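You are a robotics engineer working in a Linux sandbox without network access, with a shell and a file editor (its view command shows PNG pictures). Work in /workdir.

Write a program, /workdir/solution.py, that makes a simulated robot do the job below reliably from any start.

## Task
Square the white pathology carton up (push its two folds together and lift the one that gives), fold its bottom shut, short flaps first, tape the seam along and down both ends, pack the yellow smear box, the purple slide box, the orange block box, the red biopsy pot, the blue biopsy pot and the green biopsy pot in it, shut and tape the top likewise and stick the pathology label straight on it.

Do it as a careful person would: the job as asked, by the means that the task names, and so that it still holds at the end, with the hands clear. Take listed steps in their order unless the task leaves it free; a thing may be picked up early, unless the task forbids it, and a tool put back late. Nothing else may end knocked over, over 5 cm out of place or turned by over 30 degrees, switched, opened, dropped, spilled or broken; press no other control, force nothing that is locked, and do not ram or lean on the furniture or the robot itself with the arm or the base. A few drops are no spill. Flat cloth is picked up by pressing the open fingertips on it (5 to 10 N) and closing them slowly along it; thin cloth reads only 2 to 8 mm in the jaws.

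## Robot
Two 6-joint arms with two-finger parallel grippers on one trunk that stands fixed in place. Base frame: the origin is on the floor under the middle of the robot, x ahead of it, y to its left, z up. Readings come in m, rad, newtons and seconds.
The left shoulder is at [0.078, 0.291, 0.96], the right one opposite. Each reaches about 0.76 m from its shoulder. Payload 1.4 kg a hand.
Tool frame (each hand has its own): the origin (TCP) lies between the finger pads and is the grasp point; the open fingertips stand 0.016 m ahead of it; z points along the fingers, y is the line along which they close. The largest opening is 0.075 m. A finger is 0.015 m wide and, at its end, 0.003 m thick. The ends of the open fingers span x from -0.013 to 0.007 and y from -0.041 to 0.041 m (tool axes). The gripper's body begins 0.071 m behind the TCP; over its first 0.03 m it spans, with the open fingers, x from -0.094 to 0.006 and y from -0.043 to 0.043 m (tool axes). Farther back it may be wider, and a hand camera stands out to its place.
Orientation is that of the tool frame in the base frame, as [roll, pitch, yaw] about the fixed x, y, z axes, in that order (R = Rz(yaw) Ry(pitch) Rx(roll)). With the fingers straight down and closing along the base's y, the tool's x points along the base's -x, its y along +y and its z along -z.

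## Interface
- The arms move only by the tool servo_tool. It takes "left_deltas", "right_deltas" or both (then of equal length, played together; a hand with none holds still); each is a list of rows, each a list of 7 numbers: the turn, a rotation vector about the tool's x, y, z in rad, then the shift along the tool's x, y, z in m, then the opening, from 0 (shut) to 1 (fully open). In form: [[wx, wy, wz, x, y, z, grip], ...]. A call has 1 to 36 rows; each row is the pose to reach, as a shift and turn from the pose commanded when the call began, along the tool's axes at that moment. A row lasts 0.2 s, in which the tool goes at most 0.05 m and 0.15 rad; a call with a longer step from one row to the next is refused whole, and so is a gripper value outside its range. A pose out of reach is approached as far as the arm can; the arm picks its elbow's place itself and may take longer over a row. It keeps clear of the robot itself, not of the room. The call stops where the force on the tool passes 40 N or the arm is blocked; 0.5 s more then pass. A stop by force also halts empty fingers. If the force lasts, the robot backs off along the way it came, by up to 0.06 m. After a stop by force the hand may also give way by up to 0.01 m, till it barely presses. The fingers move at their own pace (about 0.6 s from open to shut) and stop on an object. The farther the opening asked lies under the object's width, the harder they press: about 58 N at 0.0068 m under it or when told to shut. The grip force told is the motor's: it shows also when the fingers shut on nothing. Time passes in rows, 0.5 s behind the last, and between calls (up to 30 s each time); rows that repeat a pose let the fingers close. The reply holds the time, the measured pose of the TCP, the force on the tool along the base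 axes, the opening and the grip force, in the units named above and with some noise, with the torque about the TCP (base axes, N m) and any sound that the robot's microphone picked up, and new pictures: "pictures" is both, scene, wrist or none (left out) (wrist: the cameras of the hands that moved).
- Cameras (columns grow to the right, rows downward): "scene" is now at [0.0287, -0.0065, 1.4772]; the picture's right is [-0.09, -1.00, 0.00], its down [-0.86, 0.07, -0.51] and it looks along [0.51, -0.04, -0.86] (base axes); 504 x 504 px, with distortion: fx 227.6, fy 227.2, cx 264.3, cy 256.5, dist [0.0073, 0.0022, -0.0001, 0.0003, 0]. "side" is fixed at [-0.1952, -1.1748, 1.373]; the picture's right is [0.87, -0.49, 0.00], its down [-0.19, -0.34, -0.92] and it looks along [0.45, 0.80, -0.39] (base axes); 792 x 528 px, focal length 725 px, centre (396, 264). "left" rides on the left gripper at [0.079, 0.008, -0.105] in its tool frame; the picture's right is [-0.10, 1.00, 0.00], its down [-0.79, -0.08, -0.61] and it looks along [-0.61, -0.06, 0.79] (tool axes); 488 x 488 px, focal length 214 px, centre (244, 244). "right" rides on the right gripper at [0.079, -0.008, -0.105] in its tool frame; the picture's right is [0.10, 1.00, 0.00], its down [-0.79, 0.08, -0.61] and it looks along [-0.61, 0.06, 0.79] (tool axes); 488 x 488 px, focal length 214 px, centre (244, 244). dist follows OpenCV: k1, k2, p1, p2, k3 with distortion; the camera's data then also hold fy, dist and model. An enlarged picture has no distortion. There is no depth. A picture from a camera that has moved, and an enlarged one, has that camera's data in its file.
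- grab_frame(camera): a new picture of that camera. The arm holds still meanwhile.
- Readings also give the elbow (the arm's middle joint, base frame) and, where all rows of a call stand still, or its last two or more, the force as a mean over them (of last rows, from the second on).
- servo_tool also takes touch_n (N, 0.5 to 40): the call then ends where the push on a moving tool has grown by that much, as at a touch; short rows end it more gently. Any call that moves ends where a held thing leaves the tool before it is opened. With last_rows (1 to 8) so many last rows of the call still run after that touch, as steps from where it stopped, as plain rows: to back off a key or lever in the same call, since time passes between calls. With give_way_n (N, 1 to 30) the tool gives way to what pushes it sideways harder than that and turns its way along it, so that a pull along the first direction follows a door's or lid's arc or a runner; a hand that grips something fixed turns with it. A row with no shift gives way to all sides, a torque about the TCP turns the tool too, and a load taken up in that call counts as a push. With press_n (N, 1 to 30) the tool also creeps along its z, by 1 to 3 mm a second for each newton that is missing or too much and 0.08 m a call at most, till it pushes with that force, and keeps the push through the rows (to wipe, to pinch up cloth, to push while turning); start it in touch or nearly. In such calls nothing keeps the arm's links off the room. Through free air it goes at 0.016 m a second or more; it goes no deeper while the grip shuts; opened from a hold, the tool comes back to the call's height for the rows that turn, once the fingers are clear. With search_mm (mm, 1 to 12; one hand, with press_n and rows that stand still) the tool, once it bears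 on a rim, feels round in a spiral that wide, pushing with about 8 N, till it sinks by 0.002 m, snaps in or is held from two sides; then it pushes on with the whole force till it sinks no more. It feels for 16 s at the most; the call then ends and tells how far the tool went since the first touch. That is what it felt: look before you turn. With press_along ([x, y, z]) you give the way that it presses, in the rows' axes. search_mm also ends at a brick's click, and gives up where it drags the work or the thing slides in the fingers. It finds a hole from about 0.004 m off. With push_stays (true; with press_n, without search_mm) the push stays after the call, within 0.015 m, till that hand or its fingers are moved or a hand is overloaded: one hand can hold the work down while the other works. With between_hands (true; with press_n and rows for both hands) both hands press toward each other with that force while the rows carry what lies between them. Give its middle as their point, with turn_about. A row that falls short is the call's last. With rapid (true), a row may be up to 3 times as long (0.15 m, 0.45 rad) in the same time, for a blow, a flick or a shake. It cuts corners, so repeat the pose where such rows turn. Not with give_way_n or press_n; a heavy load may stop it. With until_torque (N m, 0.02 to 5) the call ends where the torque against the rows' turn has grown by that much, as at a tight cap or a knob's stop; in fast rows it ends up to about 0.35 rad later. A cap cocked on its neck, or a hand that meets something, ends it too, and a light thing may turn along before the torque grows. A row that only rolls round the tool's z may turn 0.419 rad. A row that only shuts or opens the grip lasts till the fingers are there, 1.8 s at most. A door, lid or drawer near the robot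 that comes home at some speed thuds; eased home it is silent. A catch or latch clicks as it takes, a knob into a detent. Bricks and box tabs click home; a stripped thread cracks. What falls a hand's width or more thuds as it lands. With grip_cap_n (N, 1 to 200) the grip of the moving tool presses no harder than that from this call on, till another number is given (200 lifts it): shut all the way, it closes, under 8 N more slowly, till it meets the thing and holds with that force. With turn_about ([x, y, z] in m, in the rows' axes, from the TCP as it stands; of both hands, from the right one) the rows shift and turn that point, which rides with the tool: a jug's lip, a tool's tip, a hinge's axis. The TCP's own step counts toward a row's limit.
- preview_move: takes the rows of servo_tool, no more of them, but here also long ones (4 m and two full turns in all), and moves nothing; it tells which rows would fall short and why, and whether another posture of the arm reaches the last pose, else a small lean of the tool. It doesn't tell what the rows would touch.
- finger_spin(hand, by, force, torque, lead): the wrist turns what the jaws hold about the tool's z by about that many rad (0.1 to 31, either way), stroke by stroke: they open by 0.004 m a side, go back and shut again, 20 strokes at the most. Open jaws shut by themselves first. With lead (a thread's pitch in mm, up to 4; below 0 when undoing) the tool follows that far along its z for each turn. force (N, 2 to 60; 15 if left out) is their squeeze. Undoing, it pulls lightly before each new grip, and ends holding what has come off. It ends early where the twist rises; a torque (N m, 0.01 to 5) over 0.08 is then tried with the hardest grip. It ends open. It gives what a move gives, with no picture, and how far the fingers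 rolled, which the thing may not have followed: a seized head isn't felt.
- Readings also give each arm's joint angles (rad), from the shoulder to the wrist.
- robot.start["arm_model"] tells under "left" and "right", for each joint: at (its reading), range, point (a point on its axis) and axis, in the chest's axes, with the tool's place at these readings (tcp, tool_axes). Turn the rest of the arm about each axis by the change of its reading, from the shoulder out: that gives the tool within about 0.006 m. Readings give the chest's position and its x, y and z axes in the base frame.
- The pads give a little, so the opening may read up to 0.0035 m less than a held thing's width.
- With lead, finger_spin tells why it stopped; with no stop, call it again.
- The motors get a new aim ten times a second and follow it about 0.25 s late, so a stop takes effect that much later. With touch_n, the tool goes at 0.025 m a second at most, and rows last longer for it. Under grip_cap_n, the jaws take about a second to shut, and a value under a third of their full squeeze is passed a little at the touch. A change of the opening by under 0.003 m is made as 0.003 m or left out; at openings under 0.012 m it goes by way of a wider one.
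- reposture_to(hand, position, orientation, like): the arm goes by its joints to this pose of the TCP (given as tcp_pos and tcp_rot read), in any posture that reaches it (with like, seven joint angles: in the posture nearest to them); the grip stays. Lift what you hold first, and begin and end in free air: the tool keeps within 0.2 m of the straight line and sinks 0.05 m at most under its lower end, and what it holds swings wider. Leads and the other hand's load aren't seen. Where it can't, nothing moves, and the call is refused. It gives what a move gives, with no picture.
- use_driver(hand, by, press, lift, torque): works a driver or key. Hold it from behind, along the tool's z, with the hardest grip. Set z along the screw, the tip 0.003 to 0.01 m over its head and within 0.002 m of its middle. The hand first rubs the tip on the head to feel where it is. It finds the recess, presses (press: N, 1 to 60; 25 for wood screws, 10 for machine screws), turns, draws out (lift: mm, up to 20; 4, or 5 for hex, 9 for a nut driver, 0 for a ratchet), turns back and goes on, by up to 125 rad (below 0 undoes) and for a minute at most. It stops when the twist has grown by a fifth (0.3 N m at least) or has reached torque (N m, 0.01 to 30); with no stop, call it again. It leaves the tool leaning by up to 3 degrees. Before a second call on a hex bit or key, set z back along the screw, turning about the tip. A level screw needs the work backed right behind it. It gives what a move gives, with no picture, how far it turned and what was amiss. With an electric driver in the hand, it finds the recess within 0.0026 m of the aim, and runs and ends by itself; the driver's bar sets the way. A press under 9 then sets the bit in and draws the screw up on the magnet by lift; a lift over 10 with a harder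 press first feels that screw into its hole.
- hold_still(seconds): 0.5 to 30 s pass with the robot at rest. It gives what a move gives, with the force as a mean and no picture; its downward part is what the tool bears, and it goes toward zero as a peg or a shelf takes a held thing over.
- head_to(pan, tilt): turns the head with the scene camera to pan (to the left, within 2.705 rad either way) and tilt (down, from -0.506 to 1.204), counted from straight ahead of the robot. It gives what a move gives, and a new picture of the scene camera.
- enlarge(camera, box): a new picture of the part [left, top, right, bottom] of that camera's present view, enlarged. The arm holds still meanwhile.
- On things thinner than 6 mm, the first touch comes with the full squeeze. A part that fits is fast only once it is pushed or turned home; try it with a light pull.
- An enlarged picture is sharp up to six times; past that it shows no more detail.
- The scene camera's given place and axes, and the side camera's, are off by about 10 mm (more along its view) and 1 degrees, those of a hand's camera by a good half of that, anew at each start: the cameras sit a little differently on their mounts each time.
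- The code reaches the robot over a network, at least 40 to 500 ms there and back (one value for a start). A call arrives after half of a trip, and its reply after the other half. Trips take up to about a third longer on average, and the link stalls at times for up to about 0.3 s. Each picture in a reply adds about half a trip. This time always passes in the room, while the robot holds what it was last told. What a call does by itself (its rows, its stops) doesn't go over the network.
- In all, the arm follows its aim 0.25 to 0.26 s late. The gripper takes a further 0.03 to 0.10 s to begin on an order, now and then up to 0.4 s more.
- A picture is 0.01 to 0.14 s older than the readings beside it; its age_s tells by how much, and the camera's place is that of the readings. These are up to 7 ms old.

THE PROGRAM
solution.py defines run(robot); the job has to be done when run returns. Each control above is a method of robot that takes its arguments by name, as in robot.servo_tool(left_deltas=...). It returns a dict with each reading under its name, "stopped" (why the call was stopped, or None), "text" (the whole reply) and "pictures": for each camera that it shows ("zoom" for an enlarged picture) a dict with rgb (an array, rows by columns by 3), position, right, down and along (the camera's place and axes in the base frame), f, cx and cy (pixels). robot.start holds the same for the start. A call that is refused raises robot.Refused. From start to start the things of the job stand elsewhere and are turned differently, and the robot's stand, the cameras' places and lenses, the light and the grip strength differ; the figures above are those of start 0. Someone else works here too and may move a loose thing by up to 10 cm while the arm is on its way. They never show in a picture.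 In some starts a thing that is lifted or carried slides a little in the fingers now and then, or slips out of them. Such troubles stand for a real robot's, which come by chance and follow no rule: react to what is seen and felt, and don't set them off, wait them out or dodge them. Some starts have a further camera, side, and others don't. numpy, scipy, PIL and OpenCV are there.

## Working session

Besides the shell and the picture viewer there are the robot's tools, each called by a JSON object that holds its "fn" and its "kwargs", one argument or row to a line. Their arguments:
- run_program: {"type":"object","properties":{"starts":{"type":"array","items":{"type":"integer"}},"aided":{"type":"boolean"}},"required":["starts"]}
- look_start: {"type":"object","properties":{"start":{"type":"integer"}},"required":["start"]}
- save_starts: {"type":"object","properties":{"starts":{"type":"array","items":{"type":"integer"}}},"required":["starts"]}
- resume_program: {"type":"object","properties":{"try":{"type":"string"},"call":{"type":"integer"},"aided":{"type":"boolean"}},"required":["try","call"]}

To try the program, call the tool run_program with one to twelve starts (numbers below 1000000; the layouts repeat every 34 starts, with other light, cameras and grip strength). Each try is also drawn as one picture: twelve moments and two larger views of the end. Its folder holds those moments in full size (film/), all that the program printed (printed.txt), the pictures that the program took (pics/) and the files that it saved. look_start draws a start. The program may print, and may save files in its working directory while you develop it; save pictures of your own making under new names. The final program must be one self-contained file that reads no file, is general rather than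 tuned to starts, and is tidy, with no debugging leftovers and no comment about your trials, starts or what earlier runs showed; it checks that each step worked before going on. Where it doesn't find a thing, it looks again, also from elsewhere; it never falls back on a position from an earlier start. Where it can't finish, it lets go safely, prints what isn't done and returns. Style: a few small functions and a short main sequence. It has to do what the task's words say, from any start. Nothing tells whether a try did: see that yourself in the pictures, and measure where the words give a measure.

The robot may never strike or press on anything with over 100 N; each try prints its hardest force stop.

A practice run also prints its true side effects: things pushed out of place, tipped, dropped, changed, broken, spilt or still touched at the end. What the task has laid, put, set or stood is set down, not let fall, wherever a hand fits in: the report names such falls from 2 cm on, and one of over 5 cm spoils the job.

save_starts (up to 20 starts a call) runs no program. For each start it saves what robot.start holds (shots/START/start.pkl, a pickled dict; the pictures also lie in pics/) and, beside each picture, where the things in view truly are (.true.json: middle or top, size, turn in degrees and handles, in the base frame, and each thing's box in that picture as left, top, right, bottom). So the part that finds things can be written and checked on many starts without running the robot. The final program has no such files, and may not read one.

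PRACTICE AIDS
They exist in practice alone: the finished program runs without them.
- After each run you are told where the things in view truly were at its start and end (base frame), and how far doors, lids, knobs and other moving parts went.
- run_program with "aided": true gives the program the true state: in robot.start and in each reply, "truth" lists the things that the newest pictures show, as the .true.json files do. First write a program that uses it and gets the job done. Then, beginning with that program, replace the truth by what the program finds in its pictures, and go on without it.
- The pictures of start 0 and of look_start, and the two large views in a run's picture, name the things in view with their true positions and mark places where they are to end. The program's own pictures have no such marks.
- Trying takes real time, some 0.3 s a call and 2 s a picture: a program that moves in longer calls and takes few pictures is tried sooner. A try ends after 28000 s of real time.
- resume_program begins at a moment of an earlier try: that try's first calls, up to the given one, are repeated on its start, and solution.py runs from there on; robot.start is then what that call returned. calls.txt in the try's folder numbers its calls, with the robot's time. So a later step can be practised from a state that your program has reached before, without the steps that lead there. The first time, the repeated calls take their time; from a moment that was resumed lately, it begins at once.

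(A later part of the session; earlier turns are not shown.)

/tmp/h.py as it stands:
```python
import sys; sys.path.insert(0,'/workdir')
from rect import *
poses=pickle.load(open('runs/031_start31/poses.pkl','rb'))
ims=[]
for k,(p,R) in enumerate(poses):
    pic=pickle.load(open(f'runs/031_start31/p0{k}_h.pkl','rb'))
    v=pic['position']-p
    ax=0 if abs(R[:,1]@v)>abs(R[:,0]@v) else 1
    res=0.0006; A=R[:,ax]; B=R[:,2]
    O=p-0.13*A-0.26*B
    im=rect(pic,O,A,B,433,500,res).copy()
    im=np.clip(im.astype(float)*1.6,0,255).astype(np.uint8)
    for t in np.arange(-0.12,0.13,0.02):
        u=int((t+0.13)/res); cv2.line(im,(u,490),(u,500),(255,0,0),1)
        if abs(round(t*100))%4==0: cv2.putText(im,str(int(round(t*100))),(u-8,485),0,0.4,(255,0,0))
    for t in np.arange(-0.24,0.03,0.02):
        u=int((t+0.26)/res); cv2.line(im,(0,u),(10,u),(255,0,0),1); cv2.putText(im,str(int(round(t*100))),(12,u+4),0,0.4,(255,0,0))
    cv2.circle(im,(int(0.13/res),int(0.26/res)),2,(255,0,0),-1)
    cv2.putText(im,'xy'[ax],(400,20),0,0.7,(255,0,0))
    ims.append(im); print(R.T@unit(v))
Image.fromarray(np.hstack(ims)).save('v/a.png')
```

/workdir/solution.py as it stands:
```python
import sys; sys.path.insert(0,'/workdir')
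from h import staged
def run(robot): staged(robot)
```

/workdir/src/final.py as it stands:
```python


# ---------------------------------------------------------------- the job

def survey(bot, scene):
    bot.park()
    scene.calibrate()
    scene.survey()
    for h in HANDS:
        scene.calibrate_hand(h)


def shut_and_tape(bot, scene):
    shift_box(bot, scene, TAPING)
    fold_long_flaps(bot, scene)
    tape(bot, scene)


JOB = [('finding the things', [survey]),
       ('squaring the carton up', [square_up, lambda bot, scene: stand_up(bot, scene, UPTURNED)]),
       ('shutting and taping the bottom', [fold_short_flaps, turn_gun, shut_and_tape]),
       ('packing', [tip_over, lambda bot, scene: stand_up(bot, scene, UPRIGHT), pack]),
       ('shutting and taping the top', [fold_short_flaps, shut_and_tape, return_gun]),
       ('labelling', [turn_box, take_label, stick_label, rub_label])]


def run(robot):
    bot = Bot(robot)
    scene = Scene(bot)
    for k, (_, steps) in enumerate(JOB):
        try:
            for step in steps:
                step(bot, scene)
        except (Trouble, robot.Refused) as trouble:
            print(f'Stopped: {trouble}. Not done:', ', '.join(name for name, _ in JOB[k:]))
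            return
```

```bash
cd /workdir; ls; wc -l src/*.py; cat go.sh; cat merge.sh
```

```text
__pycache__
body.py
build.sh
cnt
collect.py
conf.json
dev.py
dry.sh
e1.py
e2.py
e3.py
e4.py
e5.py
e6.py
ed.py
fake
go.sh
h.py
kin.py
lay.py
main.py
merge.sh
mkfake.py
mot.py
off.py
old_src7
old_src8
pics
rect.py
resume.txt
runs
s1.py
s10.py
s2.py
s3.py
s4.py
s5.py
s6.py
s7.py
s8.py
s9.py
safe_104.py
sheet.sh
sheetn.sh
shots
solution.py
src
start0
t1.py
t10.py
t11.py
t12.py
t13.py
t14.py
t15.py
t16.py
t17.py
t18.py
t19.py
t2.py
t20.py
t21.py
t22.py
t3.py
t4.py
t5.py
t6.py
t7.py
t8.py
t9.py
tools_m.py
use.sh
v
vt.py
  433 src/a_motion.py
  150 src/b_eyes.py
  476 src/b_scene.py
  350 src/c_job.py
  186 src/d_tape.py
   85 src/e_pack.py
   80 src/f_label.py
   36 src/final.py
   20 src/z_main.py
 1816 total
#!/bin/bash
# go.sh "runs/N stage"|"" until "talk,stages" [start|all]: build, configure the dev stub, dry run; ONLY=a,b picks the steps
cd /workdir; ./build.sh; export OMP_NUM_THREADS=1 OPENBLAS_NUM_THREADS=1
printf "import sys; sys.path.insert(0,'/workdir')\nfrom h import staged\ndef run(robot): staged(robot)\n" > solution.py
python - "$1" "$2" "$3" "$ONLY" <<'Q'
import sys,json; json.dump({'from':sys.argv[1],'until':sys.argv[2],'talk':sys.argv[3].split(','),'only':[s for s in sys.argv[4].split(',') if s]},open('/workdir/conf.json','w'))
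Q
[ "$4" = none ] || python h.py $4 2>&1 | tail -${TAIL:-36} | cut -c1-${CUT:-220}
#!/bin/bash
# writes the self-contained solution.py from src/
cd /workdir; cat src/[a-x]_*.py src/final.py | grep -v -E '^\s*dev\(' > solution.py; python -m pyflakes solution.py 2>/dev/null; python -c "import solution"; wc -l solution.py
```

```bash
cd /workdir; cat src/a_motion.py
```

```text
"""Squares a flat carton up, shuts and tapes its bottom, packs it, shuts and tapes its top and labels it."""
import copy

import cv2
import numpy as np
from scipy.optimize import least_squares
from scipy.spatial.transform import Rotation

HANDS = ('left', 'right')
ENDS = (('left', 1), ('right', -1))
TABLE = 0.74
Z = np.array([0., 0., 1.])
NO_PUSH = np.zeros(3)


class Trouble(Exception):
    """A step did not work."""


class Unseen(Trouble):
    """A thing is not seen, or not as it should be."""


# ---------------------------------------------------------------- geometry

def sind(a):
    return np.sin(np.radians(a))


def cosd(a):
    return np.cos(np.radians(a))


def unit(v):
    return np.asarray(v, float) / np.linalg.norm(v)


def bearing(v):
    return np.degrees(np.arctan2(v[1], v[0]))


def wrap(a, period=360):
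    return (a + period / 2) % period - period / 2


def turn(v):
    return Rotation.from_rotvec(v).as_matrix()


def turn_of(R):
    return Rotation.from_matrix(R).as_rotvec()


def yawed(a):
    return turn(np.radians(a) * Z)


def frame(z, x):
    z = unit(z)
    x = unit(x - z * (x @ z))
    return np.column_stack([x, np.cross(z, x), z])


def lean(ahead, side, pitch, tilt=0):
    """Tool frame that points down, pitched toward ahead and tilted toward side, with its camera behind."""
    return frame(sind(pitch) * ahead + cosd(pitch) * (sind(tilt) * side - cosd(tilt) * Z), -ahead)


def beads(*segments):
    """Spheres (x, y, z, radius) along segments (start, end, radius)."""
    rows = [np.r_[p, r] for a, b, r in segments
            for p in np.linspace(a, b, 2 + int(np.linalg.norm(np.subtract(b, a)) / max(r, 0.012)))]
    return np.array(rows).reshape(-1, 4)


def distance(points, block):
    """Signed distance of points from a block (centre, axes, half sizes)."""
    centre, axes, half = block
    d = np.abs((points - centre) @ axes) - half
    return np.linalg.norm(np.maximum(d, 0), axis=-1) + np.minimum(d.max(-1), 0)


# ---------------------------------------------------------------- arms

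class Chain:
    """Kinematics of one arm."""
    USED = [0, 1, 3, 4, 5, 6]
    SHY = np.array([1, 1, 14, 1, 1, 1])  # A straight elbow does not bend again.

    def __init__(self, start, name):
        model, chest = start['arm_model'][name], np.array(start['chest position'])
        self.zero = np.array(model['at'])[self.USED]
        self.low, self.high = np.array(model['range'])[self.USED].T
        self.points = np.array(model['point'])[self.USED] + chest
        self.axes = np.array([unit(a) for a in np.array(model['axis'])[self.USED]])
        self.cross = np.array([np.cross(np.eye(3), a) for a in self.axes])
        self.tcp = np.array(model['tcp']) + chest
        self.tool = Rotation.from_matrix(np.array(model['tool_axes']).T).as_matrix()

    def links(self, q):
        """Tool place and frame, joint places and joint axes, for one posture or many."""
        d = (np.asarray(q) - self.zero)[..., None, None]
        turns = np.eye(3) + np.sin(d) * self.cross + (1 - np.cos(d)) * (self.cross @ self.cross)
        R, t = np.broadcast_to(np.eye(3), d.shape[:-3] + (3, 3)), 0
        points, axes = [], []
        for k, (p, a) in enumerate(zip(self.points, self.axes)):
            points.append(R @ p + t)
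            axes.append(R @ a)
            R = R @ turns[..., k, :, :]
            t = points[-1] - R @ p
        return R @ self.tcp + t, R @ self.tool, np.stack(points, -2), np.stack(axes, -2)

    def pose(self, q):
        return self.links(q)[:2]

    def jacobian(self, q):
        p, _, points, axes = self.links(q)
        return np.vstack([np.cross(axes, p - points).T, axes.T])

    def near(self, p, R, q, rounds=40, tip=NO_PUSH, margin=0):
        """The posture next to q that comes nearest to a pose of the tip, and by how much it misses; the turn gives way first."""
        low, high = self.low + margin * self.SHY, self.high - margin
        for _ in range(rounds):
            p0, R0, points, axes = self.links(q)
            p0 = p0 + R0 @ tip
            miss = np.r_[p - p0, 0.03 * turn_of(R @ R0.T)]
            J = np.vstack([np.cross(axes, p0 - points).T, 0.03 * axes.T])
            for _ in range(3):
                step = J.T @ np.linalg.solve(J @ J.T + 2e-5 * np.eye(6), miss)
                free = np.where(step > 0, q < high, q > low) | (step == 0)
                if free.all():
                    break
                J *= free
            q = np.clip(q + step * 0.4 / max(0.4, np.abs(step).max()), low, high)
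            if np.abs(step).max() < 1e-4:
                break
        return q, np.linalg.norm(miss)

    def solve(self, p, R, tip=NO_PUSH, most=1e-4):
        """A posture for a pose of the tip, or None."""
        facing = np.radians(bearing(p - R @ (tip + [0.044, 0, 0.15]) - self.points[0])) * self.axes[0][2]
        found = []
        for roll in (0, -1.6, 1.6):
            found.append(self.near(p, R, np.array([facing, 0.4, 1.4, 0.6, 1.57, roll]), 25, tip, 0.04))
            if found[-1][1] < 1e-4:
                break
        q, miss = min(found, key=lambda result: result[1])
        return q if miss < most else None

    def slack(self, q):
        return np.minimum(q - self.low, self.high - q).min()


class Arm:
    """One arm: where its tip is wanted, how hard it is to push, and the command that makes the soft joints do so.
    told is the arm as its readings and commands have it; chain is the arm with its joints' offsets allowed for."""
    MISS = 0.008
    STIFFNESS = np.array([80., 80., 80., 10., 10., 10.])
    FRICTION = np.array([0.005, 0.015, 0.016, 0.02, 0.019, 0.017])
    PALM = beads(*[((x, -0.028, -0.086), (x, 0.028, -0.086), 0.017) for x in (-0.079, -0.044, -0.009)],
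                 ((-0.044, 0, -0.125), (-0.044, 0, -0.17), 0.036),
                 ((0.085, 0, -0.108), (0.085, 0, -0.108), 0.022), ((0.085, 0, -0.108), (-0.01, 0, -0.14), 0.008))
    FINGER = beads(((0.004, 0.001, 0.014), (0.002, 0.007, -0.015), 0.003), ((0.002, 0.007, -0.015), (-0.004, 0.015, -0.06), 0.009),
                   ((-0.011, 0.001, 0.014), (-0.036, 0.005, -0.017), 0.003), ((-0.036, 0.005, -0.017), (-0.083, 0.008, -0.056), 0.006),
                   ((-0.02, 0.015, -0.035), (-0.055, 0.015, -0.058), 0.01))

    def __init__(self, name, start):
        self.name = name
        self.told, self.chain = Chain(start, name), Chain(start, name)
        self.grip = 1.0
        self.tip = np.zeros(3)
        self.drop()
        self.read(start)
        self.restart()

    def read(self, reply):
        self.reading = np.array(reply[self.name + '_tcp_pos']), Rotation.from_euler('xyz', reply[self.name + '_tcp_rot']).as_matrix()
        self.q = self.told.near(*self.reading, np.array(reply[self.name + '_joint angles'])[Chain.USED], 5)[0]
        self.pos, self.rot = self.chain.pose(self.q)
        self.width = reply[self.name + '_gripper_width']

    def restart(self):
        self.p, self.R, self.sent = self.pos, self.rot, self.reading
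        self.wanted = self.asked = self.q
        self.push, self.way, self.bend = NO_PUSH, np.zeros(6), np.zeros(6)

    def correct(self, offsets):
        self.chain.zero = self.told.zero - offsets
        (self.pos, self.rot), (self.p, self.R) = self.chain.pose(self.q), self.chain.pose(self.wanted)

    def take(self, weight, centre, shape):
        self.weight, self.centre, self.cargo = weight, np.asarray(centre, float), shape

    def drop(self):
        self.take(0.0, NO_PUSH, beads())

    @property
    def at(self):
        return self.pos + self.rot @ self.tip

    @property
    def goal(self):
        return self.p + self.R @ self.tip

    def holds(self, width):
        return abs(self.width - width) < 0.006

    def error(self):
        return np.linalg.norm(self.at - self.goal) + 0.1 * np.linalg.norm(turn_of(self.rot @ self.R.T))

    def posture(self, p, R, most=1e-4):
        return self.chain.solve(p, R, self.tip, most)

    def reaches(self, *poses):
        return all(self.posture(*pose[:2]) is not None for pose in poses)

    def command(self):
        self.asked = np.clip(self.wanted + self.way * self.FRICTION + self.bend, self.chain.low + 0.028 * Chain.SHY, self.chain.high - 0.01)
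        return (*self.told.pose(self.asked), self.grip)

    def aim(self, q, grip, push):
        self.way = np.where(np.abs(q - self.wanted) > 3e-4, np.sign(q - self.wanted), self.way)
        self.p, self.R = self.chain.pose(q)
        self.wanted, self.grip, self.push = q, grip, push
        lift = self.weight * Z
        twist = np.cross(self.R @ self.centre, lift) + np.cross(self.R @ self.tip, push)
        self.bend = self.chain.jacobian(q).T @ np.r_[push + lift, twist] / self.STIFFNESS
        return self.command()

    def reach(self, p, R, grip, push):
        q, miss = self.chain.near(p, R, self.wanted, tip=self.tip, margin=0.04)
        dev('miss', self.name, miss)
        if miss > self.MISS:
            raise Trouble(f'the {self.name} hand cannot reach {np.round(p, 3)}')
        return self.aim(q, grip, push)

    def learn(self, normal=None):
        """Put what is left of the error down to the command; in touch with a face, take the face's place as felt."""
        if normal is not None:
            self.p = self.p + normal * ((self.at - self.goal) @ normal)
            self.wanted = self.chain.near(self.p, self.R, self.wanted)[0]
        error = self.wanted - self.q
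        self.sent = self.told.pose(self.asked - error)
        self.way = np.where(np.abs(error) > 0.15 * self.FRICTION, np.sign(error), self.way)
        return self.command()

    def body(self, q, grip=None):
        """Centres and radii of spheres that cover the hand, its load and the arm; the upper arm's come last."""
        p, R, points, _ = self.chain.links(q)
        finger = self.FINGER + [0, 0.0375 * (self.grip if grip is None else grip), 0, 0]
        hand = np.vstack([finger, finger * [1, -1, 1, 1], self.PALM, self.cargo])
        centres, radii = [p[..., None, :] + hand[:, :3] @ np.swapaxes(R, -1, -2)], [hand[:, 3]]
        for k, count, radius in ((3, 3, 0.046), (2, 7, 0.042), (1, 6, 0.04)):
            t = np.linspace(0, 1, count)[:, None]
            centres.append(points[..., k + 1, None, :] * (1 - t) + points[..., k, None, :] * t)
            radii.append(np.full(count, radius))
        return np.concatenate(centres, -2), np.concatenate(radii)


class Bot:
    """Both arms, and the things that their free moves go round."""

    def __init__(self, robot):
        self.robot, self.last = robot, robot.start
        self.arm = {h: Arm(h, robot.start) for h in HANDS}
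        level = np.eye(3)
        self.things = {'table': ([0.7, 0, TABLE - 0.1], level, [0.53, 1.2, 0.1]),
                       'platform': ([0.0426, 0, 0.819], level, [0.1216, 0.4354, 0.035]),
                       'mast': ([-0.02, 0, 1.2], level, [0.07, 0.07, 0.4]), 'head': ([0, 0, 1.5], level, [0.13, 0.13, 0.13])}

    def call(self, name, **arguments):
        reply = getattr(self.robot, name)(**arguments)
        if 'left_tcp_pos' in reply:
            self.last = reply
            for arm in self.arm.values():
                arm.read(reply)
        return reply

    def heard(self, sound):
        return any(line.startswith('heard') and sound in line for line in self.last['text'].split('\n'))

    def play(self, rows, **options):
        """Send rows of commanded poses (p, R, grip), in as many calls as they need."""
        done, total = 0, max(map(len, rows.values()))
        while done < total:
            deltas = {}
            for h, poses in rows.items():
                p0, R0 = self.arm[h].sent
                deltas[h] = np.array([[*turn_of(R0.T @ R), *(R0.T @ (p - p0)), g] for p, R, g in poses[done:done + 36]])
            n = min(1 + np.argmax(np.r_[np.linalg.norm(d[:-1, :3], axis=1) > 1.8, True]) for d in deltas.values())
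            reply = self.call('servo_tool', rapid=True, **{h + '_deltas': d[:n].tolist() for h, d in deltas.items()}, **options)
            done += n
            for h in rows:
                self.arm[h].sent = rows[h][done - 1][:2]
            if reply['stopped']:
                return self.after_stop(rows)
        return True

    def after_stop(self, moved):
        """A stop makes both hands' commands their measured poses; a hand that was only holding takes up its push again."""
        for h, arm in self.arm.items():
            arm.sent = arm.reading
            if h in moved or not arm.push.any():
                arm.restart()
        for h, arm in self.arm.items():
            if arm.push.any():
                push, arm.push = arm.push, NO_PUSH
                self.go(h, push=push)
        return False

    def move(self, paths, speed=0.15, spin=0.6, rest=1, **options):
        """paths: hand -> waypoints (p, R, grip, push), None or left out for unchanged, passed in step by the hands."""
        rows = {h: [] for h in paths}
        for k in range(max(map(len, paths.values()))):
            legs, n = {}, 1
            for h, way in paths.items():
                arm = self.arm[h]
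                now = (arm.goal, arm.R, arm.grip, arm.push)
                p, R, grip, push = [a if b is None else b for a, b in zip(now, (*way[min(k, len(way) - 1)], None, None, None))]
                legs[h] = now, p - now[0], turn_of(arm.R.T @ R), grip, push - arm.push
                n = max(n, *(np.linalg.norm(legs[h][i]) / most for i, most in ((1, 0.2 * speed), (2, 0.2 * spin), (4, 2))))
            n = int(np.ceil(n - 1e-6))
            for h, (now, shift, twist, grip, more) in legs.items():
                rows[h] += [self.arm[h].reach(now[0] + shift * t, now[1] @ turn(twist * t), grip, now[3] + more * t)
                            for t in np.arange(1, n + 1) / n]
        return self.play({h: r + r[-1:] * rest for h, r in rows.items()}, **options)

    def go(self, h, p=None, R=None, grip=None, push=None, **options):
        return self.move({h: [(p, R, grip, push)]}, **options)

    def both(self, steps, **options):
        return self.move({h: [step[h] for step in steps] for h in steps[0]}, **options)

    def use(self, tip):
        for arm in self.arm.values():
            arm.tip = tip

    def settle(self, *hands, within=0.002, tries=2):
        for _ in range(tries):
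            off = [h for h in hands or HANDS if self.arm[h].error() > within]
            if any(self.arm[h].error() > 0.07 for h in off):
                raise Trouble('a hand is held up')
            if off:
                self.play({h: [self.arm[h].learn()] * 2 for h in off})

    def track(self, steps, speed=0.05, within=0.004, most=8):
        """Pass the steps one by one; what a tip falls short by is added to its push, up to most newtons."""
        extra = {h: NO_PUSH for h in steps[0]}
        for step in steps:
            for _ in range(3):
                self.move({h: [(p, R, g, push + extra[h])] for h, (p, R, g, push) in step.items()}, speed=speed, rest=0)
                short = {h: self.arm[h].goal - self.arm[h].at for h in step}
                for h in step:
                    more = extra[h] + 180 * short[h]
                    extra[h] = more * most / max(np.linalg.norm(more), most)
                if max(map(np.linalg.norm, short.values())) < within:
                    break

    def clearance(self, h, q, grip=None, but=()):
        """The least gap between an arm in these postures and the things, the other arm and its own shoulder."""
        arm, other = self.arm[h], self.arm[HANDS[h == 'left']]
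        centres, radii = arm.body(q, grip)
        gaps = [(distance(centres, block) - radii)[..., :-6].min(-1) for name, block in self.things.items() if name not in but]
        for mine, places, sizes in ((slice(None), *other.body(other.wanted)),
                                    (slice(-16), arm.chain.points[1] - np.outer([0, 0.05, 0.1], Z), 0.035)):
            squares = (centres[..., mine, :] ** 2).sum(-1)[..., None] + (places ** 2).sum(-1) - 2 * centres[..., mine, :] @ places.T
            gaps.append((np.sqrt(np.abs(squares)) - radii[mine, None] - sizes).min((-1, -2)) - 0.015)
        return np.min(gaps, axis=0)

    def leeway(self, h, poses, grip=None, but=()):
        """The least gap round a hand at these poses, less a little where it can hardly reach them; -1 where it cannot."""
        arm = self.arm[h]
        postures = [arm.posture(*pose[:2]) for pose in poses]
        if any(q is None for q in postures):
            return -1
        return min(0.015, self.clearance(h, np.array(postures), grip, ('table', *but)).min()) - 0.05 * max(0, 0.3 - min(map(arm.chain.slack, postures)))

    def route(self, h, goal, grip, but):
        """Postures from the present one to the goal, by way of two others where the straight way is not clear."""
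        arm, chance = self.arm[h], np.random.default_rng(0)
        ends = np.array([arm.wanted, goal])
        room = self.clearance(h, ends, grip, but)

        def judged(middle):
            corners = np.vstack([ends[0], middle, ends[1]])
            way = np.vstack([np.linspace(a, b, 2 + int(np.abs(b - a).max() / 0.04))[1:] for a, b in zip(corners, corners[1:])])
            wanted = np.min([np.abs(way - q).max(1) * 0.06 + r - 0.004 for q, r in zip(ends, room)], axis=0).clip(None, 0.03)
            lack = (wanted - self.clearance(h, way, grip, but)).clip(0)
            cost = 80 * np.linalg.norm(lack) + np.linalg.norm(np.diff(corners, axis=0), axis=1).sum()
            return cost, (lack / np.maximum(wanted, 0.006)).max(), middle, way

        def raised(up, back):
            return np.array([arm.chain.near(p + up * Z - back * R[:, 2], R, q, 8)[0] for q, p, R in zip(ends, *arm.chain.pose(ends))])

        best = judged(np.linspace(*ends, 4)[1:3])
        if best[1] > 0.1:
            best = min([best] + [judged(raised(up, back)) for up in (0, 0.04, 0.08, 0.14) for back in (0, 0.05)], key=lambda way: way[0])
        for k in range(500):
            if best[1] < 0.1 + k / 1000:
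                return best[3]
            trial = best[2] + chance.normal(0, chance.choice([0.04, 0.1, 0.25]), 6) * chance.choice([[1, 0], [0, 1], [1, 1]])[:, None]
            best = min(best, judged(np.clip(trial, arm.chain.low + 0.05 * Chain.SHY, arm.chain.high - 0.08)), key=lambda way: way[0])
        raise Trouble(f'the {h} hand finds no free way')

    def travel(self, h, p, R, grip=None, speed=0.35, but=()):
        """Move a hand's tip through free air to a pose."""
        arm = self.arm[h]
        grip = arm.grip if grip is None else grip
        goal = arm.posture(p, R, arm.MISS)
        if goal is None:
            raise Trouble(f'the {h} hand cannot reach {np.round(p, 3)}')
        dev('miss', h, 0.03 * np.linalg.norm(turn_of(R.T @ arm.chain.pose(goal)[1])))
        self.settle(h, within=0.014)
        way = np.vstack([arm.wanted, self.route(h, goal, max(grip, arm.grip), but)])
        places, frames = arm.chain.pose(way)
        twists = Rotation.from_matrix(frames[1:] @ frames[:-1].transpose(0, 2, 1)).magnitude()
        lengths = np.max([np.linalg.norm(np.diff(places, axis=0), axis=1), 0.28 * twists, 0.28 * np.abs(np.diff(way, axis=0)).max(1)], axis=0)
        along = np.r_[0, np.cumsum(lengths + 1e-6)]
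        n = 2 + int(1.3 * along[-1] / (0.2 * speed))
        t = np.arange(1, n + 1) / n
        marks = along[-1] * (0.5 * t + 0.25 * (1 - np.cos(np.pi * t)))
        rows = [arm.aim(q, grip, NO_PUSH) for q in np.column_stack([np.interp(marks, along, joint) for joint in way.T])]
        if not self.play({h: rows + rows[-1:]}):
            raise Trouble(f'the {h} hand was stopped on its way')

    def park(self, *hands):
        """Put hands aside, out of the head camera's view of the table; if none are named, those that are free."""
        for h, side in ENDS:
            arm, out = self.arm[h], yawed(55 * side)
            place = np.array([0.25, 0.57 * side, 1.0])
            if (h in hands or not (hands or arm.weight or arm.push.any())) and np.linalg.norm(arm.p - place) > 0.01:
                R = lean(out[:, 0], out[:, 1], 15)
                self.travel(h, place + R @ arm.tip, R)
```

```bash
cd /workdir; cat src/c_job.py
```

```text
# ---------------------------------------------------------------- the carton

TIP = np.array([-0.0035, 0, 0.016])
FOLDING, TAPING, LABELLING = Pose((0.425, 0), 20, 0), Pose((0.508, -0.016), 55, 0), Pose((0.49, 0), 20, 0)


def approach(bot, find, poses, close_up=lambda: None, known=None):
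    """Bring hands to the poses (p, R, grip) that belong to a thing, and look again from there until it stays where it is."""
    thing, before = known or find(), None
    for _ in range(5):
        for h, pose in poses(thing).items():
            bot.travel(h, *pose[:3])
        if before is not None and thing.off(before) < 0.025:
            bot.settle(*poses(thing), tries=3)
            return thing
        before, thing = thing, close_up() or find()
    raise Trouble('a thing does not stay in its place')


def slide_flat(bot, scene):
    """Press on the flat carton with both hands and slide it to where they can get at its folds."""
    needs = np.vstack([patch(0.1, 0.16), grid([-0.03, 0.015], [0.198, -0.208], [0])])
    goal = scene.spot(Pose((0.42, 0), 5, TABLE), needs, 30, 16)

    def pressing(flat, share=0, z=0.05, force=0):
        swing = np.clip(goal.angle - flat.angle, -45, 45)
        start, line = (Pose(flat.top + t * (goal.top - flat.top), swing * (t - 0.5), TABLE) for t in (0, share))
        pitches = {s: np.interp(start.at(0, 0.1 * s, 0)[0], [0.3, 0.38, 0.52, 0.62], [3, 25, 25, 40]) for _, s in ENDS}
        return {h: (line.at(0, 0.1 * s, z), lean(line.U, -s * line.V, pitches[s], 20), 0, -force * Z) for h, s in ENDS}

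    for _ in range(5):
        flat = scene.find_flat()
        if flat.off(goal) < 0.035 and np.diff(scene.lack(np.array([goal.values, flat.values]), needs)) < 0.006:
            return
        bot.use(TIP)
        flat = approach(bot, scene.find_flat, pressing, known=flat)
        beyond = 1 + 0.005 / flat.off(goal)
        bot.both([pressing(flat, 0, 0.009), pressing(flat, 0, 0.009, 6)], speed=0.04)
        bot.both([pressing(flat, share, 0.009, 6) for share in (0.3, 0.7, beyond)], speed=0.05)
        bot.both([pressing(flat, beyond, 0.009), pressing(flat, beyond)], speed=0.08)
        scene.expect_box(Pose(goal.top, flat.angle + np.clip(goal.angle - flat.angle, -45, 45), TABLE))


def touch_folds(bot, scene, height):
    """Set the left fingertips on the table against one fold, and a right fingertip against the other, so high over the table."""
    left, right = bot.arm['left'], bot.arm['right']

    def at_folds(flat, z=0.05):
        R = lean(flat.U, flat.V, 20)
        return {'left': (flat.at(0, 0.197, z + 0.003), turn(-np.radians(38) * flat.U) @ R, 0),
                'right': (flat.at(0, -0.198, z), turn(np.radians(16) * flat.U) @ R, 1)}

    left.tip, right.tip = np.array([0.002, -0.003, 0.016]), np.array([0.002, -0.0375, 0.016])
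    flat = approach(bot, scene.find_flat, at_folds)
    bot.both([at_folds(flat, 0.02)])
    bot.settle()
    bot.move({h: [pose, (None, None, None, -3 * Z)] for h, pose in at_folds(flat, 0).items()}, speed=0.03)
    pl, pr = np.r_[left.goal[:2], left.at[2]], np.r_[right.goal[:2], right.at[2] + height]
    for inward in (0.001, 0.005, 0.01, 0.016):
        bot.go('right', pr + inward * flat.V, push=NO_PUSH, speed=0.02)
        for _ in range(2):
            if abs(right.at[2] - pr[2]) > 0.001:
                bot.settle('right', within=0, tries=1)
    bot.go('left', pl - 0.012 * flat.V, speed=0.015)
    bot.move({'left': [(None, None, None, -4 * flat.V - 2 * Z)], 'right': [(None, None, None, 4 * flat.V)]}, speed=0.03)
    dev('say', 'touch', np.linalg.norm(right.at - left.at), right.at[2] - pr[2], left.at[2] - pl[2])
    dev('peek', 'touchR', right.at, 0.08, 'side')
    return flat


def open_up(bot, scene, height, most):
    """Push the two folds together, lift the right one and fold it past square, as it springs back."""
    left, right = bot.arm['left'], bot.arm['right']
    flat = touch_folds(bot, scene, height)
    X, pr, span = -flat.V, right.at.copy(), np.linalg.norm(right.at - left.at)

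    def shrunk():
        return span - np.linalg.norm(right.at - left.at)

    def fold(a, along, down):
        return pr + 0.15 * ((cosd(a) - 1) * X + sind(a) * Z) - 0.012 * Z, None, None, -along * X - down * Z

    def gives():
        for force in range(8, most + 1, 4):
            up = min(0.025, (force - 4) * 0.003)
            along = force * (X + up / 0.37 * Z)
            bot.move({'left': [(None, None, None, along - 2 * Z)], 'right': [(pr + up * Z, None, None, -along)]}, speed=0.03)
            dev('say', 'squeeze', force, shrunk(), right.at[2] - pr[2])
            if shrunk() > 0.012 + 0.0008 * force:
                return False
        dev('squeezed')
        bot.move({'left': [(None, None, None, 4 * X - 3 * Z)], 'right': [fold(20, 4, 0)]}, speed=0.03)
        bot.move({'left': [(None, None, None, 3 * X - 3 * Z)], 'right': [fold(a, 3, 0) for a in range(20, 56, 5)]}, speed=0.06)
        dev('say', 'half', shrunk())
        return shrunk() > 0.02

    if abs(span - 0.369) > 0.016 or not gives():
        bot.move({h: [(arm.at, None, None, NO_PUSH)] for h, arm in bot.arm.items()})
        bot.go('right', pr + 0.012 * X + 0.01 * Z, speed=0.06)
        bot.move({h: [(arm.goal + 0.05 * Z,)] for h, arm in bot.arm.items()})
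        return False
    bot.move({'left': [(None, None, None, 2 * X - 3 * Z)], 'right': [fold(a, 2, (a - 55) / 5) for a in range(55, 96, 5)]}, speed=0.06)
    bot.go('right', *fold(98, 0.5, 10))
    dev('square')
    bot.move({'left': [(None, None, None, NO_PUSH), (left.goal - 0.03 * X + 0.04 * Z,)]})
    scene.expect_box(flat.moved(0, 0.075).raised(LYING))
    bot.park('left')
    bot.move({'right': [fold(a, 0, 10) for a in range(100, 121, 5)]}, speed=0.06)
    bot.move({'right': [fold(a, 0, 8) for a in range(125, 141, 5)]}, speed=0.06, rest=30)
    dev('overfolded')
    bot.move({'right': [fold(a, 0, 2) for a in range(140, 84, -5)]}, speed=0.08)
    bot.move({'right': [(fold(a, 0, 0)[0] + way, None, None, NO_PUSH) for a, way in ((85, 0.005 * Z), (75, 0.012 * Z), (85, 0.05 * (X + Z)))]}, speed=0.05)
    bot.park()
    dev('left')
    return True


def square_up(bot, scene):
    for height, force in ((0.0075, 24), (0.006, 28), (0.009, 28), (0.0075, 28), (0.005, 28), (0.009, 28)):
        slide_flat(bot, scene)
        flat = scene.box
        try:
            if open_up(bot, scene, height, force):
                return scene.find_box()
        except Unseen:
            scene.expect_box(flat)
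    raise Trouble('the carton does not open')


def stand_up(bot, scene, rim):
    """Pinch the upper flap at the lying carton's near end, and stand the carton with that end up."""
    arm, box = bot.arm['right'], scene.spot(FOLDING.raised(rim), swing=15)

    def across(U, pitch):
        return frame(sind(pitch) * U - cosd(pitch) * Z, np.cross(U, Z))

    def at_flap(tube, back=0.05, down=0.025):
        R = across(tube.U, 55)
        return {'right': (tube.at(-0.0505 - back, 0, -down) - 0.056 * R[:, 2], R, 1)}

    def tilted(a, up):
        tall = rim - TABLE + 0.068
        p = box.at(0.153 * cosd(a) - tall * sind(a) - 0.0765, 0, TABLE - rim + tall * cosd(a) + 0.153 * sind(a) + up)
        return p, across(box.U, 25 + 0.25 * a)

    arm.tip = np.zeros(3)
    tube = approach(bot, scene.find_box, at_flap)
    bot.both([at_flap(tube, 0), at_flap(tube, 0, 0)], speed=0.06)
    bot.go('right', grip=0, rest=7, grip_cap_n=20)
    bot.move({'right': [(arm.goal + 0.11 * Z - 0.4 * max(arm.goal[1], 0) * np.array([0, 1, 0]),), tilted(20, 0.03)]}, speed=0.12)
    dev('carried')
    bot.go('right', *tilted(20, -0.002), speed=0.04)
    bot.go('right', grip=0.4, rest=2, grip_cap_n=200)
    bot.move({'right': [tilted(a, -0.005) for a in (15, 8, 0)]}, speed=0.06)
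    bot.go('right', arm.goal - 0.06 * arm.R[:, 2], grip=0.6)
    scene.expect_box(box)
    bot.park()


def on_flap(hinge, inward, R, a, force, grip=0, radius=0.057):
    """The fingertip's waypoint for pressing a flap to a degrees from upright."""
    along, out = sind(a) * inward + cosd(a) * Z, sind(a) * Z - cosd(a) * inward
    gap = 0.002 + 0.0095 * abs(R[:, 0] @ out) + 0.003 * abs(R[:, 1] @ out)
    return hinge + radius * along + gap * out, R, grip, -force * out


def plough(bot, scene, h, side):
    """Push a short flap in, with the other hand behind the carton."""
    other = HANDS[h == 'left']

    def ready(box):
        n = -side * box.V
        R = lean(-n, box.U, 53, 15) if other == 'left' else lean(-n, box.U, 35, 20) @ yawed(180)
        return {other: (box.at(0, -0.149 * side, -0.04), R, 1),
                h: (box.at(0.012, 0.1865 * side, 0.035), lean(n, box.U, 2.5 * side - 7.5, 25), 0)}

    bot.use(TIP)
    box = approach(bot, scene.find_box, ready)
    U, n, R = box.U, -side * box.V, bot.arm[h].R
    hinge, stop = box.at(0.012, 0.1115 * side, 0), box.at(0, -0.119 * side, -0.04)
    bot.go(other, stop, speed=0.1)
    bot.settle()
    way = [(hinge - 0.045 * n + 0.033 * Z,), (hinge - 0.015 * n + 0.033 * Z, R, 0, 2.5 * n - 3 * Z), (hinge + 0.02 * n + 0.033 * Z,)]
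    way += [on_flap(hinge, n, R, 60, 4.5)] + [on_flap(hinge, n, lean(n, U, 0, 20), a, 4.5) for a in (75, 90)]
    bot.move({h: way, other: [(stop, None, 1, -f * n) for f in (0, 2, 2, 1.5, 0.5, 0)]}, speed=0.04)
    dev('ploughed')
    bot.move({h: [on_flap(hinge, n, lean(n, U, 0, 20), a, 0) for a in (70, 50)] + [(hinge + 0.11 * Z - 0.03 * n, lean(n, U, 20, 30))],
              other: [(stop,), (stop,), (stop + 0.04 * n + 0.03 * Z,)]}, speed=0.1)
    scene.expect_flap(LEFT if side > 0 else RIGHT, 45)


def fold_short_flaps(bot, scene):
    """Plough each short flap in, then fold both far past square, as they spring back."""
    def pressed(box, a, force, up=0):
        pitch = np.interp(a, [110, 135, 160], [38, 32, 19])
        return {h: on_flap(box.at(0.012, 0.1115 * s, up), -s * box.V, lean(-s * box.V, box.U, pitch, 17), a, force, radius=0.06) for h, s in ENDS}

    for h, side in ENDS[::-1]:
        plough(bot, scene, h, side)
    bot.use(TIP)
    box = approach(bot, scene.find_box, lambda box: pressed(box, 30, 0, 0.03))
    bot.both([pressed(box, 45, 0), pressed(box, 70, 4)] + [pressed(box, a, a / 24) for a in (90, 105, 120, 135)], speed=0.05, rest=2)
    dev('overfolded')
    bot.both([pressed(box, a, 0) for a in (110, 90, 75)] + [pressed(box, 75, 0, 0.085)], speed=0.1)
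    for flap in (LEFT, RIGHT):
        scene.expect_flap(flap, 80)
    bot.park()


def pinched(box, side, a, back=0, down=0):
    """The left hand's waypoint for holding a long flap by its left end, folded to a degrees."""
    along = cosd(a) * Z - side * sind(a) * box.U
    R = turn(np.radians(10) * (a / 84) ** 3 * box.U) @ frame(-cosd(27) * box.V - sind(27) * along, -along)
    return box.at(0.0765 * side, 0.086, 0) + 0.045 * along - back * R[:, 2], R, None, -down * Z


def pinch(bot, scene, h, pose):
    """Close a hand's fingertips on a flap; pose gives the waypoint for a carton and a distance back along the fingers."""
    bot.arm[h].tip = TIP
    box = approach(bot, scene.find_box, lambda box: {h: (*pose(box, 0.06)[:2], 0.5)})
    bot.move({h: [pose(box, 0)]}, speed=0.08)
    bot.go(h, grip=0, rest=6, grip_cap_n=30)
    return box


def let_go(bot, h):
    arm = bot.arm[h]
    bot.go(h, grip=0.4, rest=3, grip_cap_n=200)
    bot.go(h, arm.goal - 0.06 * arm.R[:, 2])


def shift_box(bot, scene, place, h='left'):
    """Pinch a long flap and slide the carton to a new place."""
    end = dict(ENDS)[h]

    def held(box, back=0):
        R = frame(-end * cosd(48) * box.V - sind(48) * Z, -Z)
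        return box.at(0.0765 * end, 0.045 * end, 0.048) - back * R[:, 2], R

    bot.park(HANDS[h == 'left'])
    box = pinch(bot, scene, h, held)
    goal = scene.spot(place.raised(box.top[2]))
    bot.move({h: [held(Pose(values, values[2], box.top[2])) for values in np.linspace(box.values, goal.values, 7)[1:]]}, speed=0.06, spin=0.35)
    scene.expect_box(goal, 0, scene.flaps)
    let_go(bot, h)


def fold_long_flaps(bot, scene):
    """Fold each long flap with a pinch; for the first, the right fingers keep the short flaps out of its way."""
    for side in (1, -1):
        bot.park('right')
        box = pinch(bot, scene, 'left', lambda box, back: pinched(box, side, 0, back))
        if side == 1:
            bot.arm['right'].tip = TIP
            bot.travel('right', box.at(-0.012, 0, 0.1), lean(box.U, box.V, 36), 1)
            bot.go('right', box.at(-0.012, 0, 0.035))
            bot.settle('right')
            bot.go('right', box.at(-0.012, 0, -0.018), speed=0.05)
        bot.move({'left': [pinched(box, side, a, 0, 4) for a in (15, 30, 45)]}, speed=0.05, spin=0.4)
        if side == 1:
            bot.move({'right': [(box.at(-0.015, 0, 0.1),), (box.at(-0.06, -0.06, 0.13),)]})
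        bot.move({'left': [pinched(box, side, a, 0, 6) for a in (60, 72, 84)]}, spin=0.4, rest=40)
        dev('84')
        bot.move({'left': [pinched(box, side, a) for a in (65, 45)]}, spin=0.4)
        let_go(bot, 'left')
        scene.expect_flap(FAR if side > 0 else NEAR, 43)
        dev('rest.')


def hold_shut(bot, scene):
    """Press both long flaps shut with the open left fingers, one on each."""
    arm = bot.arm['left']

    def over(box, z, grip=1, force=0, share=1):
        middle = 0.038 * (sind(scene.flaps[NEAR]) - sind(scene.flaps[FAR]))
        return box.at(share * middle, 0.06, z), lean(-box.V, box.U, 38), grip, -force * Z

    arm.tip = TIP
    for _ in range(3):
        box = approach(bot, lambda: scene.find_box(FAR, NEAR), lambda box: {'left': over(box, 0.08)})
        bot.move({'left': [over(box, 0.066)]}, speed=0.04)
        bot.settle('left', within=0.001)
        bot.move({'left': [over(box, 0.04), over(box, 0.025, 0.9, 6, 0.5), over(box, 0.01, 0.7, 18, 0)]}, speed=0.04, rest=3)
        scene.expect_box(box, 0, [90] * 4)
        dev('held')
        box = scene.find_box(FAR, NEAR)
        if min(scene.flaps[[FAR, NEAR]]) > 75:
            return box
        bot.move({'left': [(None, None, None, NO_PUSH), (arm.goal + 0.1 * Z,)]}, speed=0.06)
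        scene.expect_box(box, 0, [43, 88] * 2)
    raise Trouble('the long flaps do not shut')


def clasped(p, angle, share=0, gap=0, force=5):
    """Waypoints for a finger pad of each hand on the carton's two ends; share is how far the hands have turned for carrying it."""
    U, V, _ = yawed(angle).T
    pitches, tilt = 15 + (1 - share) * np.array([25, 42]), 25 + 7 * share
    return {h: (p + s * (0.113 + gap) * V, frame(cosd(tilt) * (sind(a) * U - cosd(a) * Z) - s * sind(tilt) * V, -cosd(a) * U - sind(a) * Z),
                1, -s * force * V) for (h, s), a in zip(ENDS, pitches)}


def clasp(bot, scene):
    """Take the shut carton between the hands by the near top corners of its ends. Gives the middle between them."""
    bot.park()
    for h, s in ENDS:
        bot.arm[h].tip = np.array([-0.003, s * 0.0375, 0.016])
    box = approach(bot, scene.find_box, lambda box: clasped(box.at(-0.075, 0, -0.002), box.angle, 0, 0.018))
    grip = box.moved(-0.061, 0, -0.015)
    bot.both([clasped(grip.top, box.angle, 0, 0.012, 0)], speed=0.06)
    bot.settle()
    bot.both([clasped(grip.top, box.angle, 0, -0.003, 0), clasped(grip.top, box.angle)], speed=0.03)
    dev('squeezed')
    return grip


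def unclasp(bot, p, angle, share):
    bot.both([clasped(p + up * Z, angle, share * part, gap, 0) for up, part, gap in ((0, 1, 0), (0, 1, 0.02), (0.05, 0.5, 0.03))], speed=0.08)


def tip_over(bot, scene):
    """Lift the carton by its near side, and let it down on its far side."""
    tube = scene.spot(Pose((0.4865, 0), 8, LYING), patch(0.15, 0.113))
    edge = tube.moved(-0.1265, 0).raised(TABLE)

    def corner(a):
        return edge.at(0.213 * sind(a - 40), 0, 0.213 * cosd(a - 40))

    grip = clasp(bot, scene)
    lift = [clasped(np.r_[(grip.top + (corner(54) - grip.top) * t)[:2], corner(min(54 * t, 40))[2] + 0.012], grip.angle + (edge.angle - grip.angle) * t, t)
            for t in np.linspace(0, 1, 7)[1:]]
    bot.both(lift, speed=0.05)
    dev('hanging')
    bot.both([clasped(corner(a), edge.angle, 1) for a in range(54, 91, 9)], speed=0.05)
    dev('tipped')
    unclasp(bot, corner(90), edge.angle, 1)
    scene.expect_box(tube)
    bot.park()


def turn_box(bot, scene):
    """Slide the shut carton round to where the right hand can lay the label along it."""
    box = scene.spot(LABELLING.raised(UPRIGHT))
    grip, goal = clasp(bot, scene), box.moved(-0.061, 0, -0.015)
    bot.both([clasped(np.r_[values[:2], goal.top[2]], values[2]) for values in np.linspace(grip.values, goal.values, 6)[1:]], speed=0.05)
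    dev('turned')
    unclasp(bot, goal.top, goal.angle, 0)
    scene.expect_box(box, 0, [90] * 4)
    bot.park()
```

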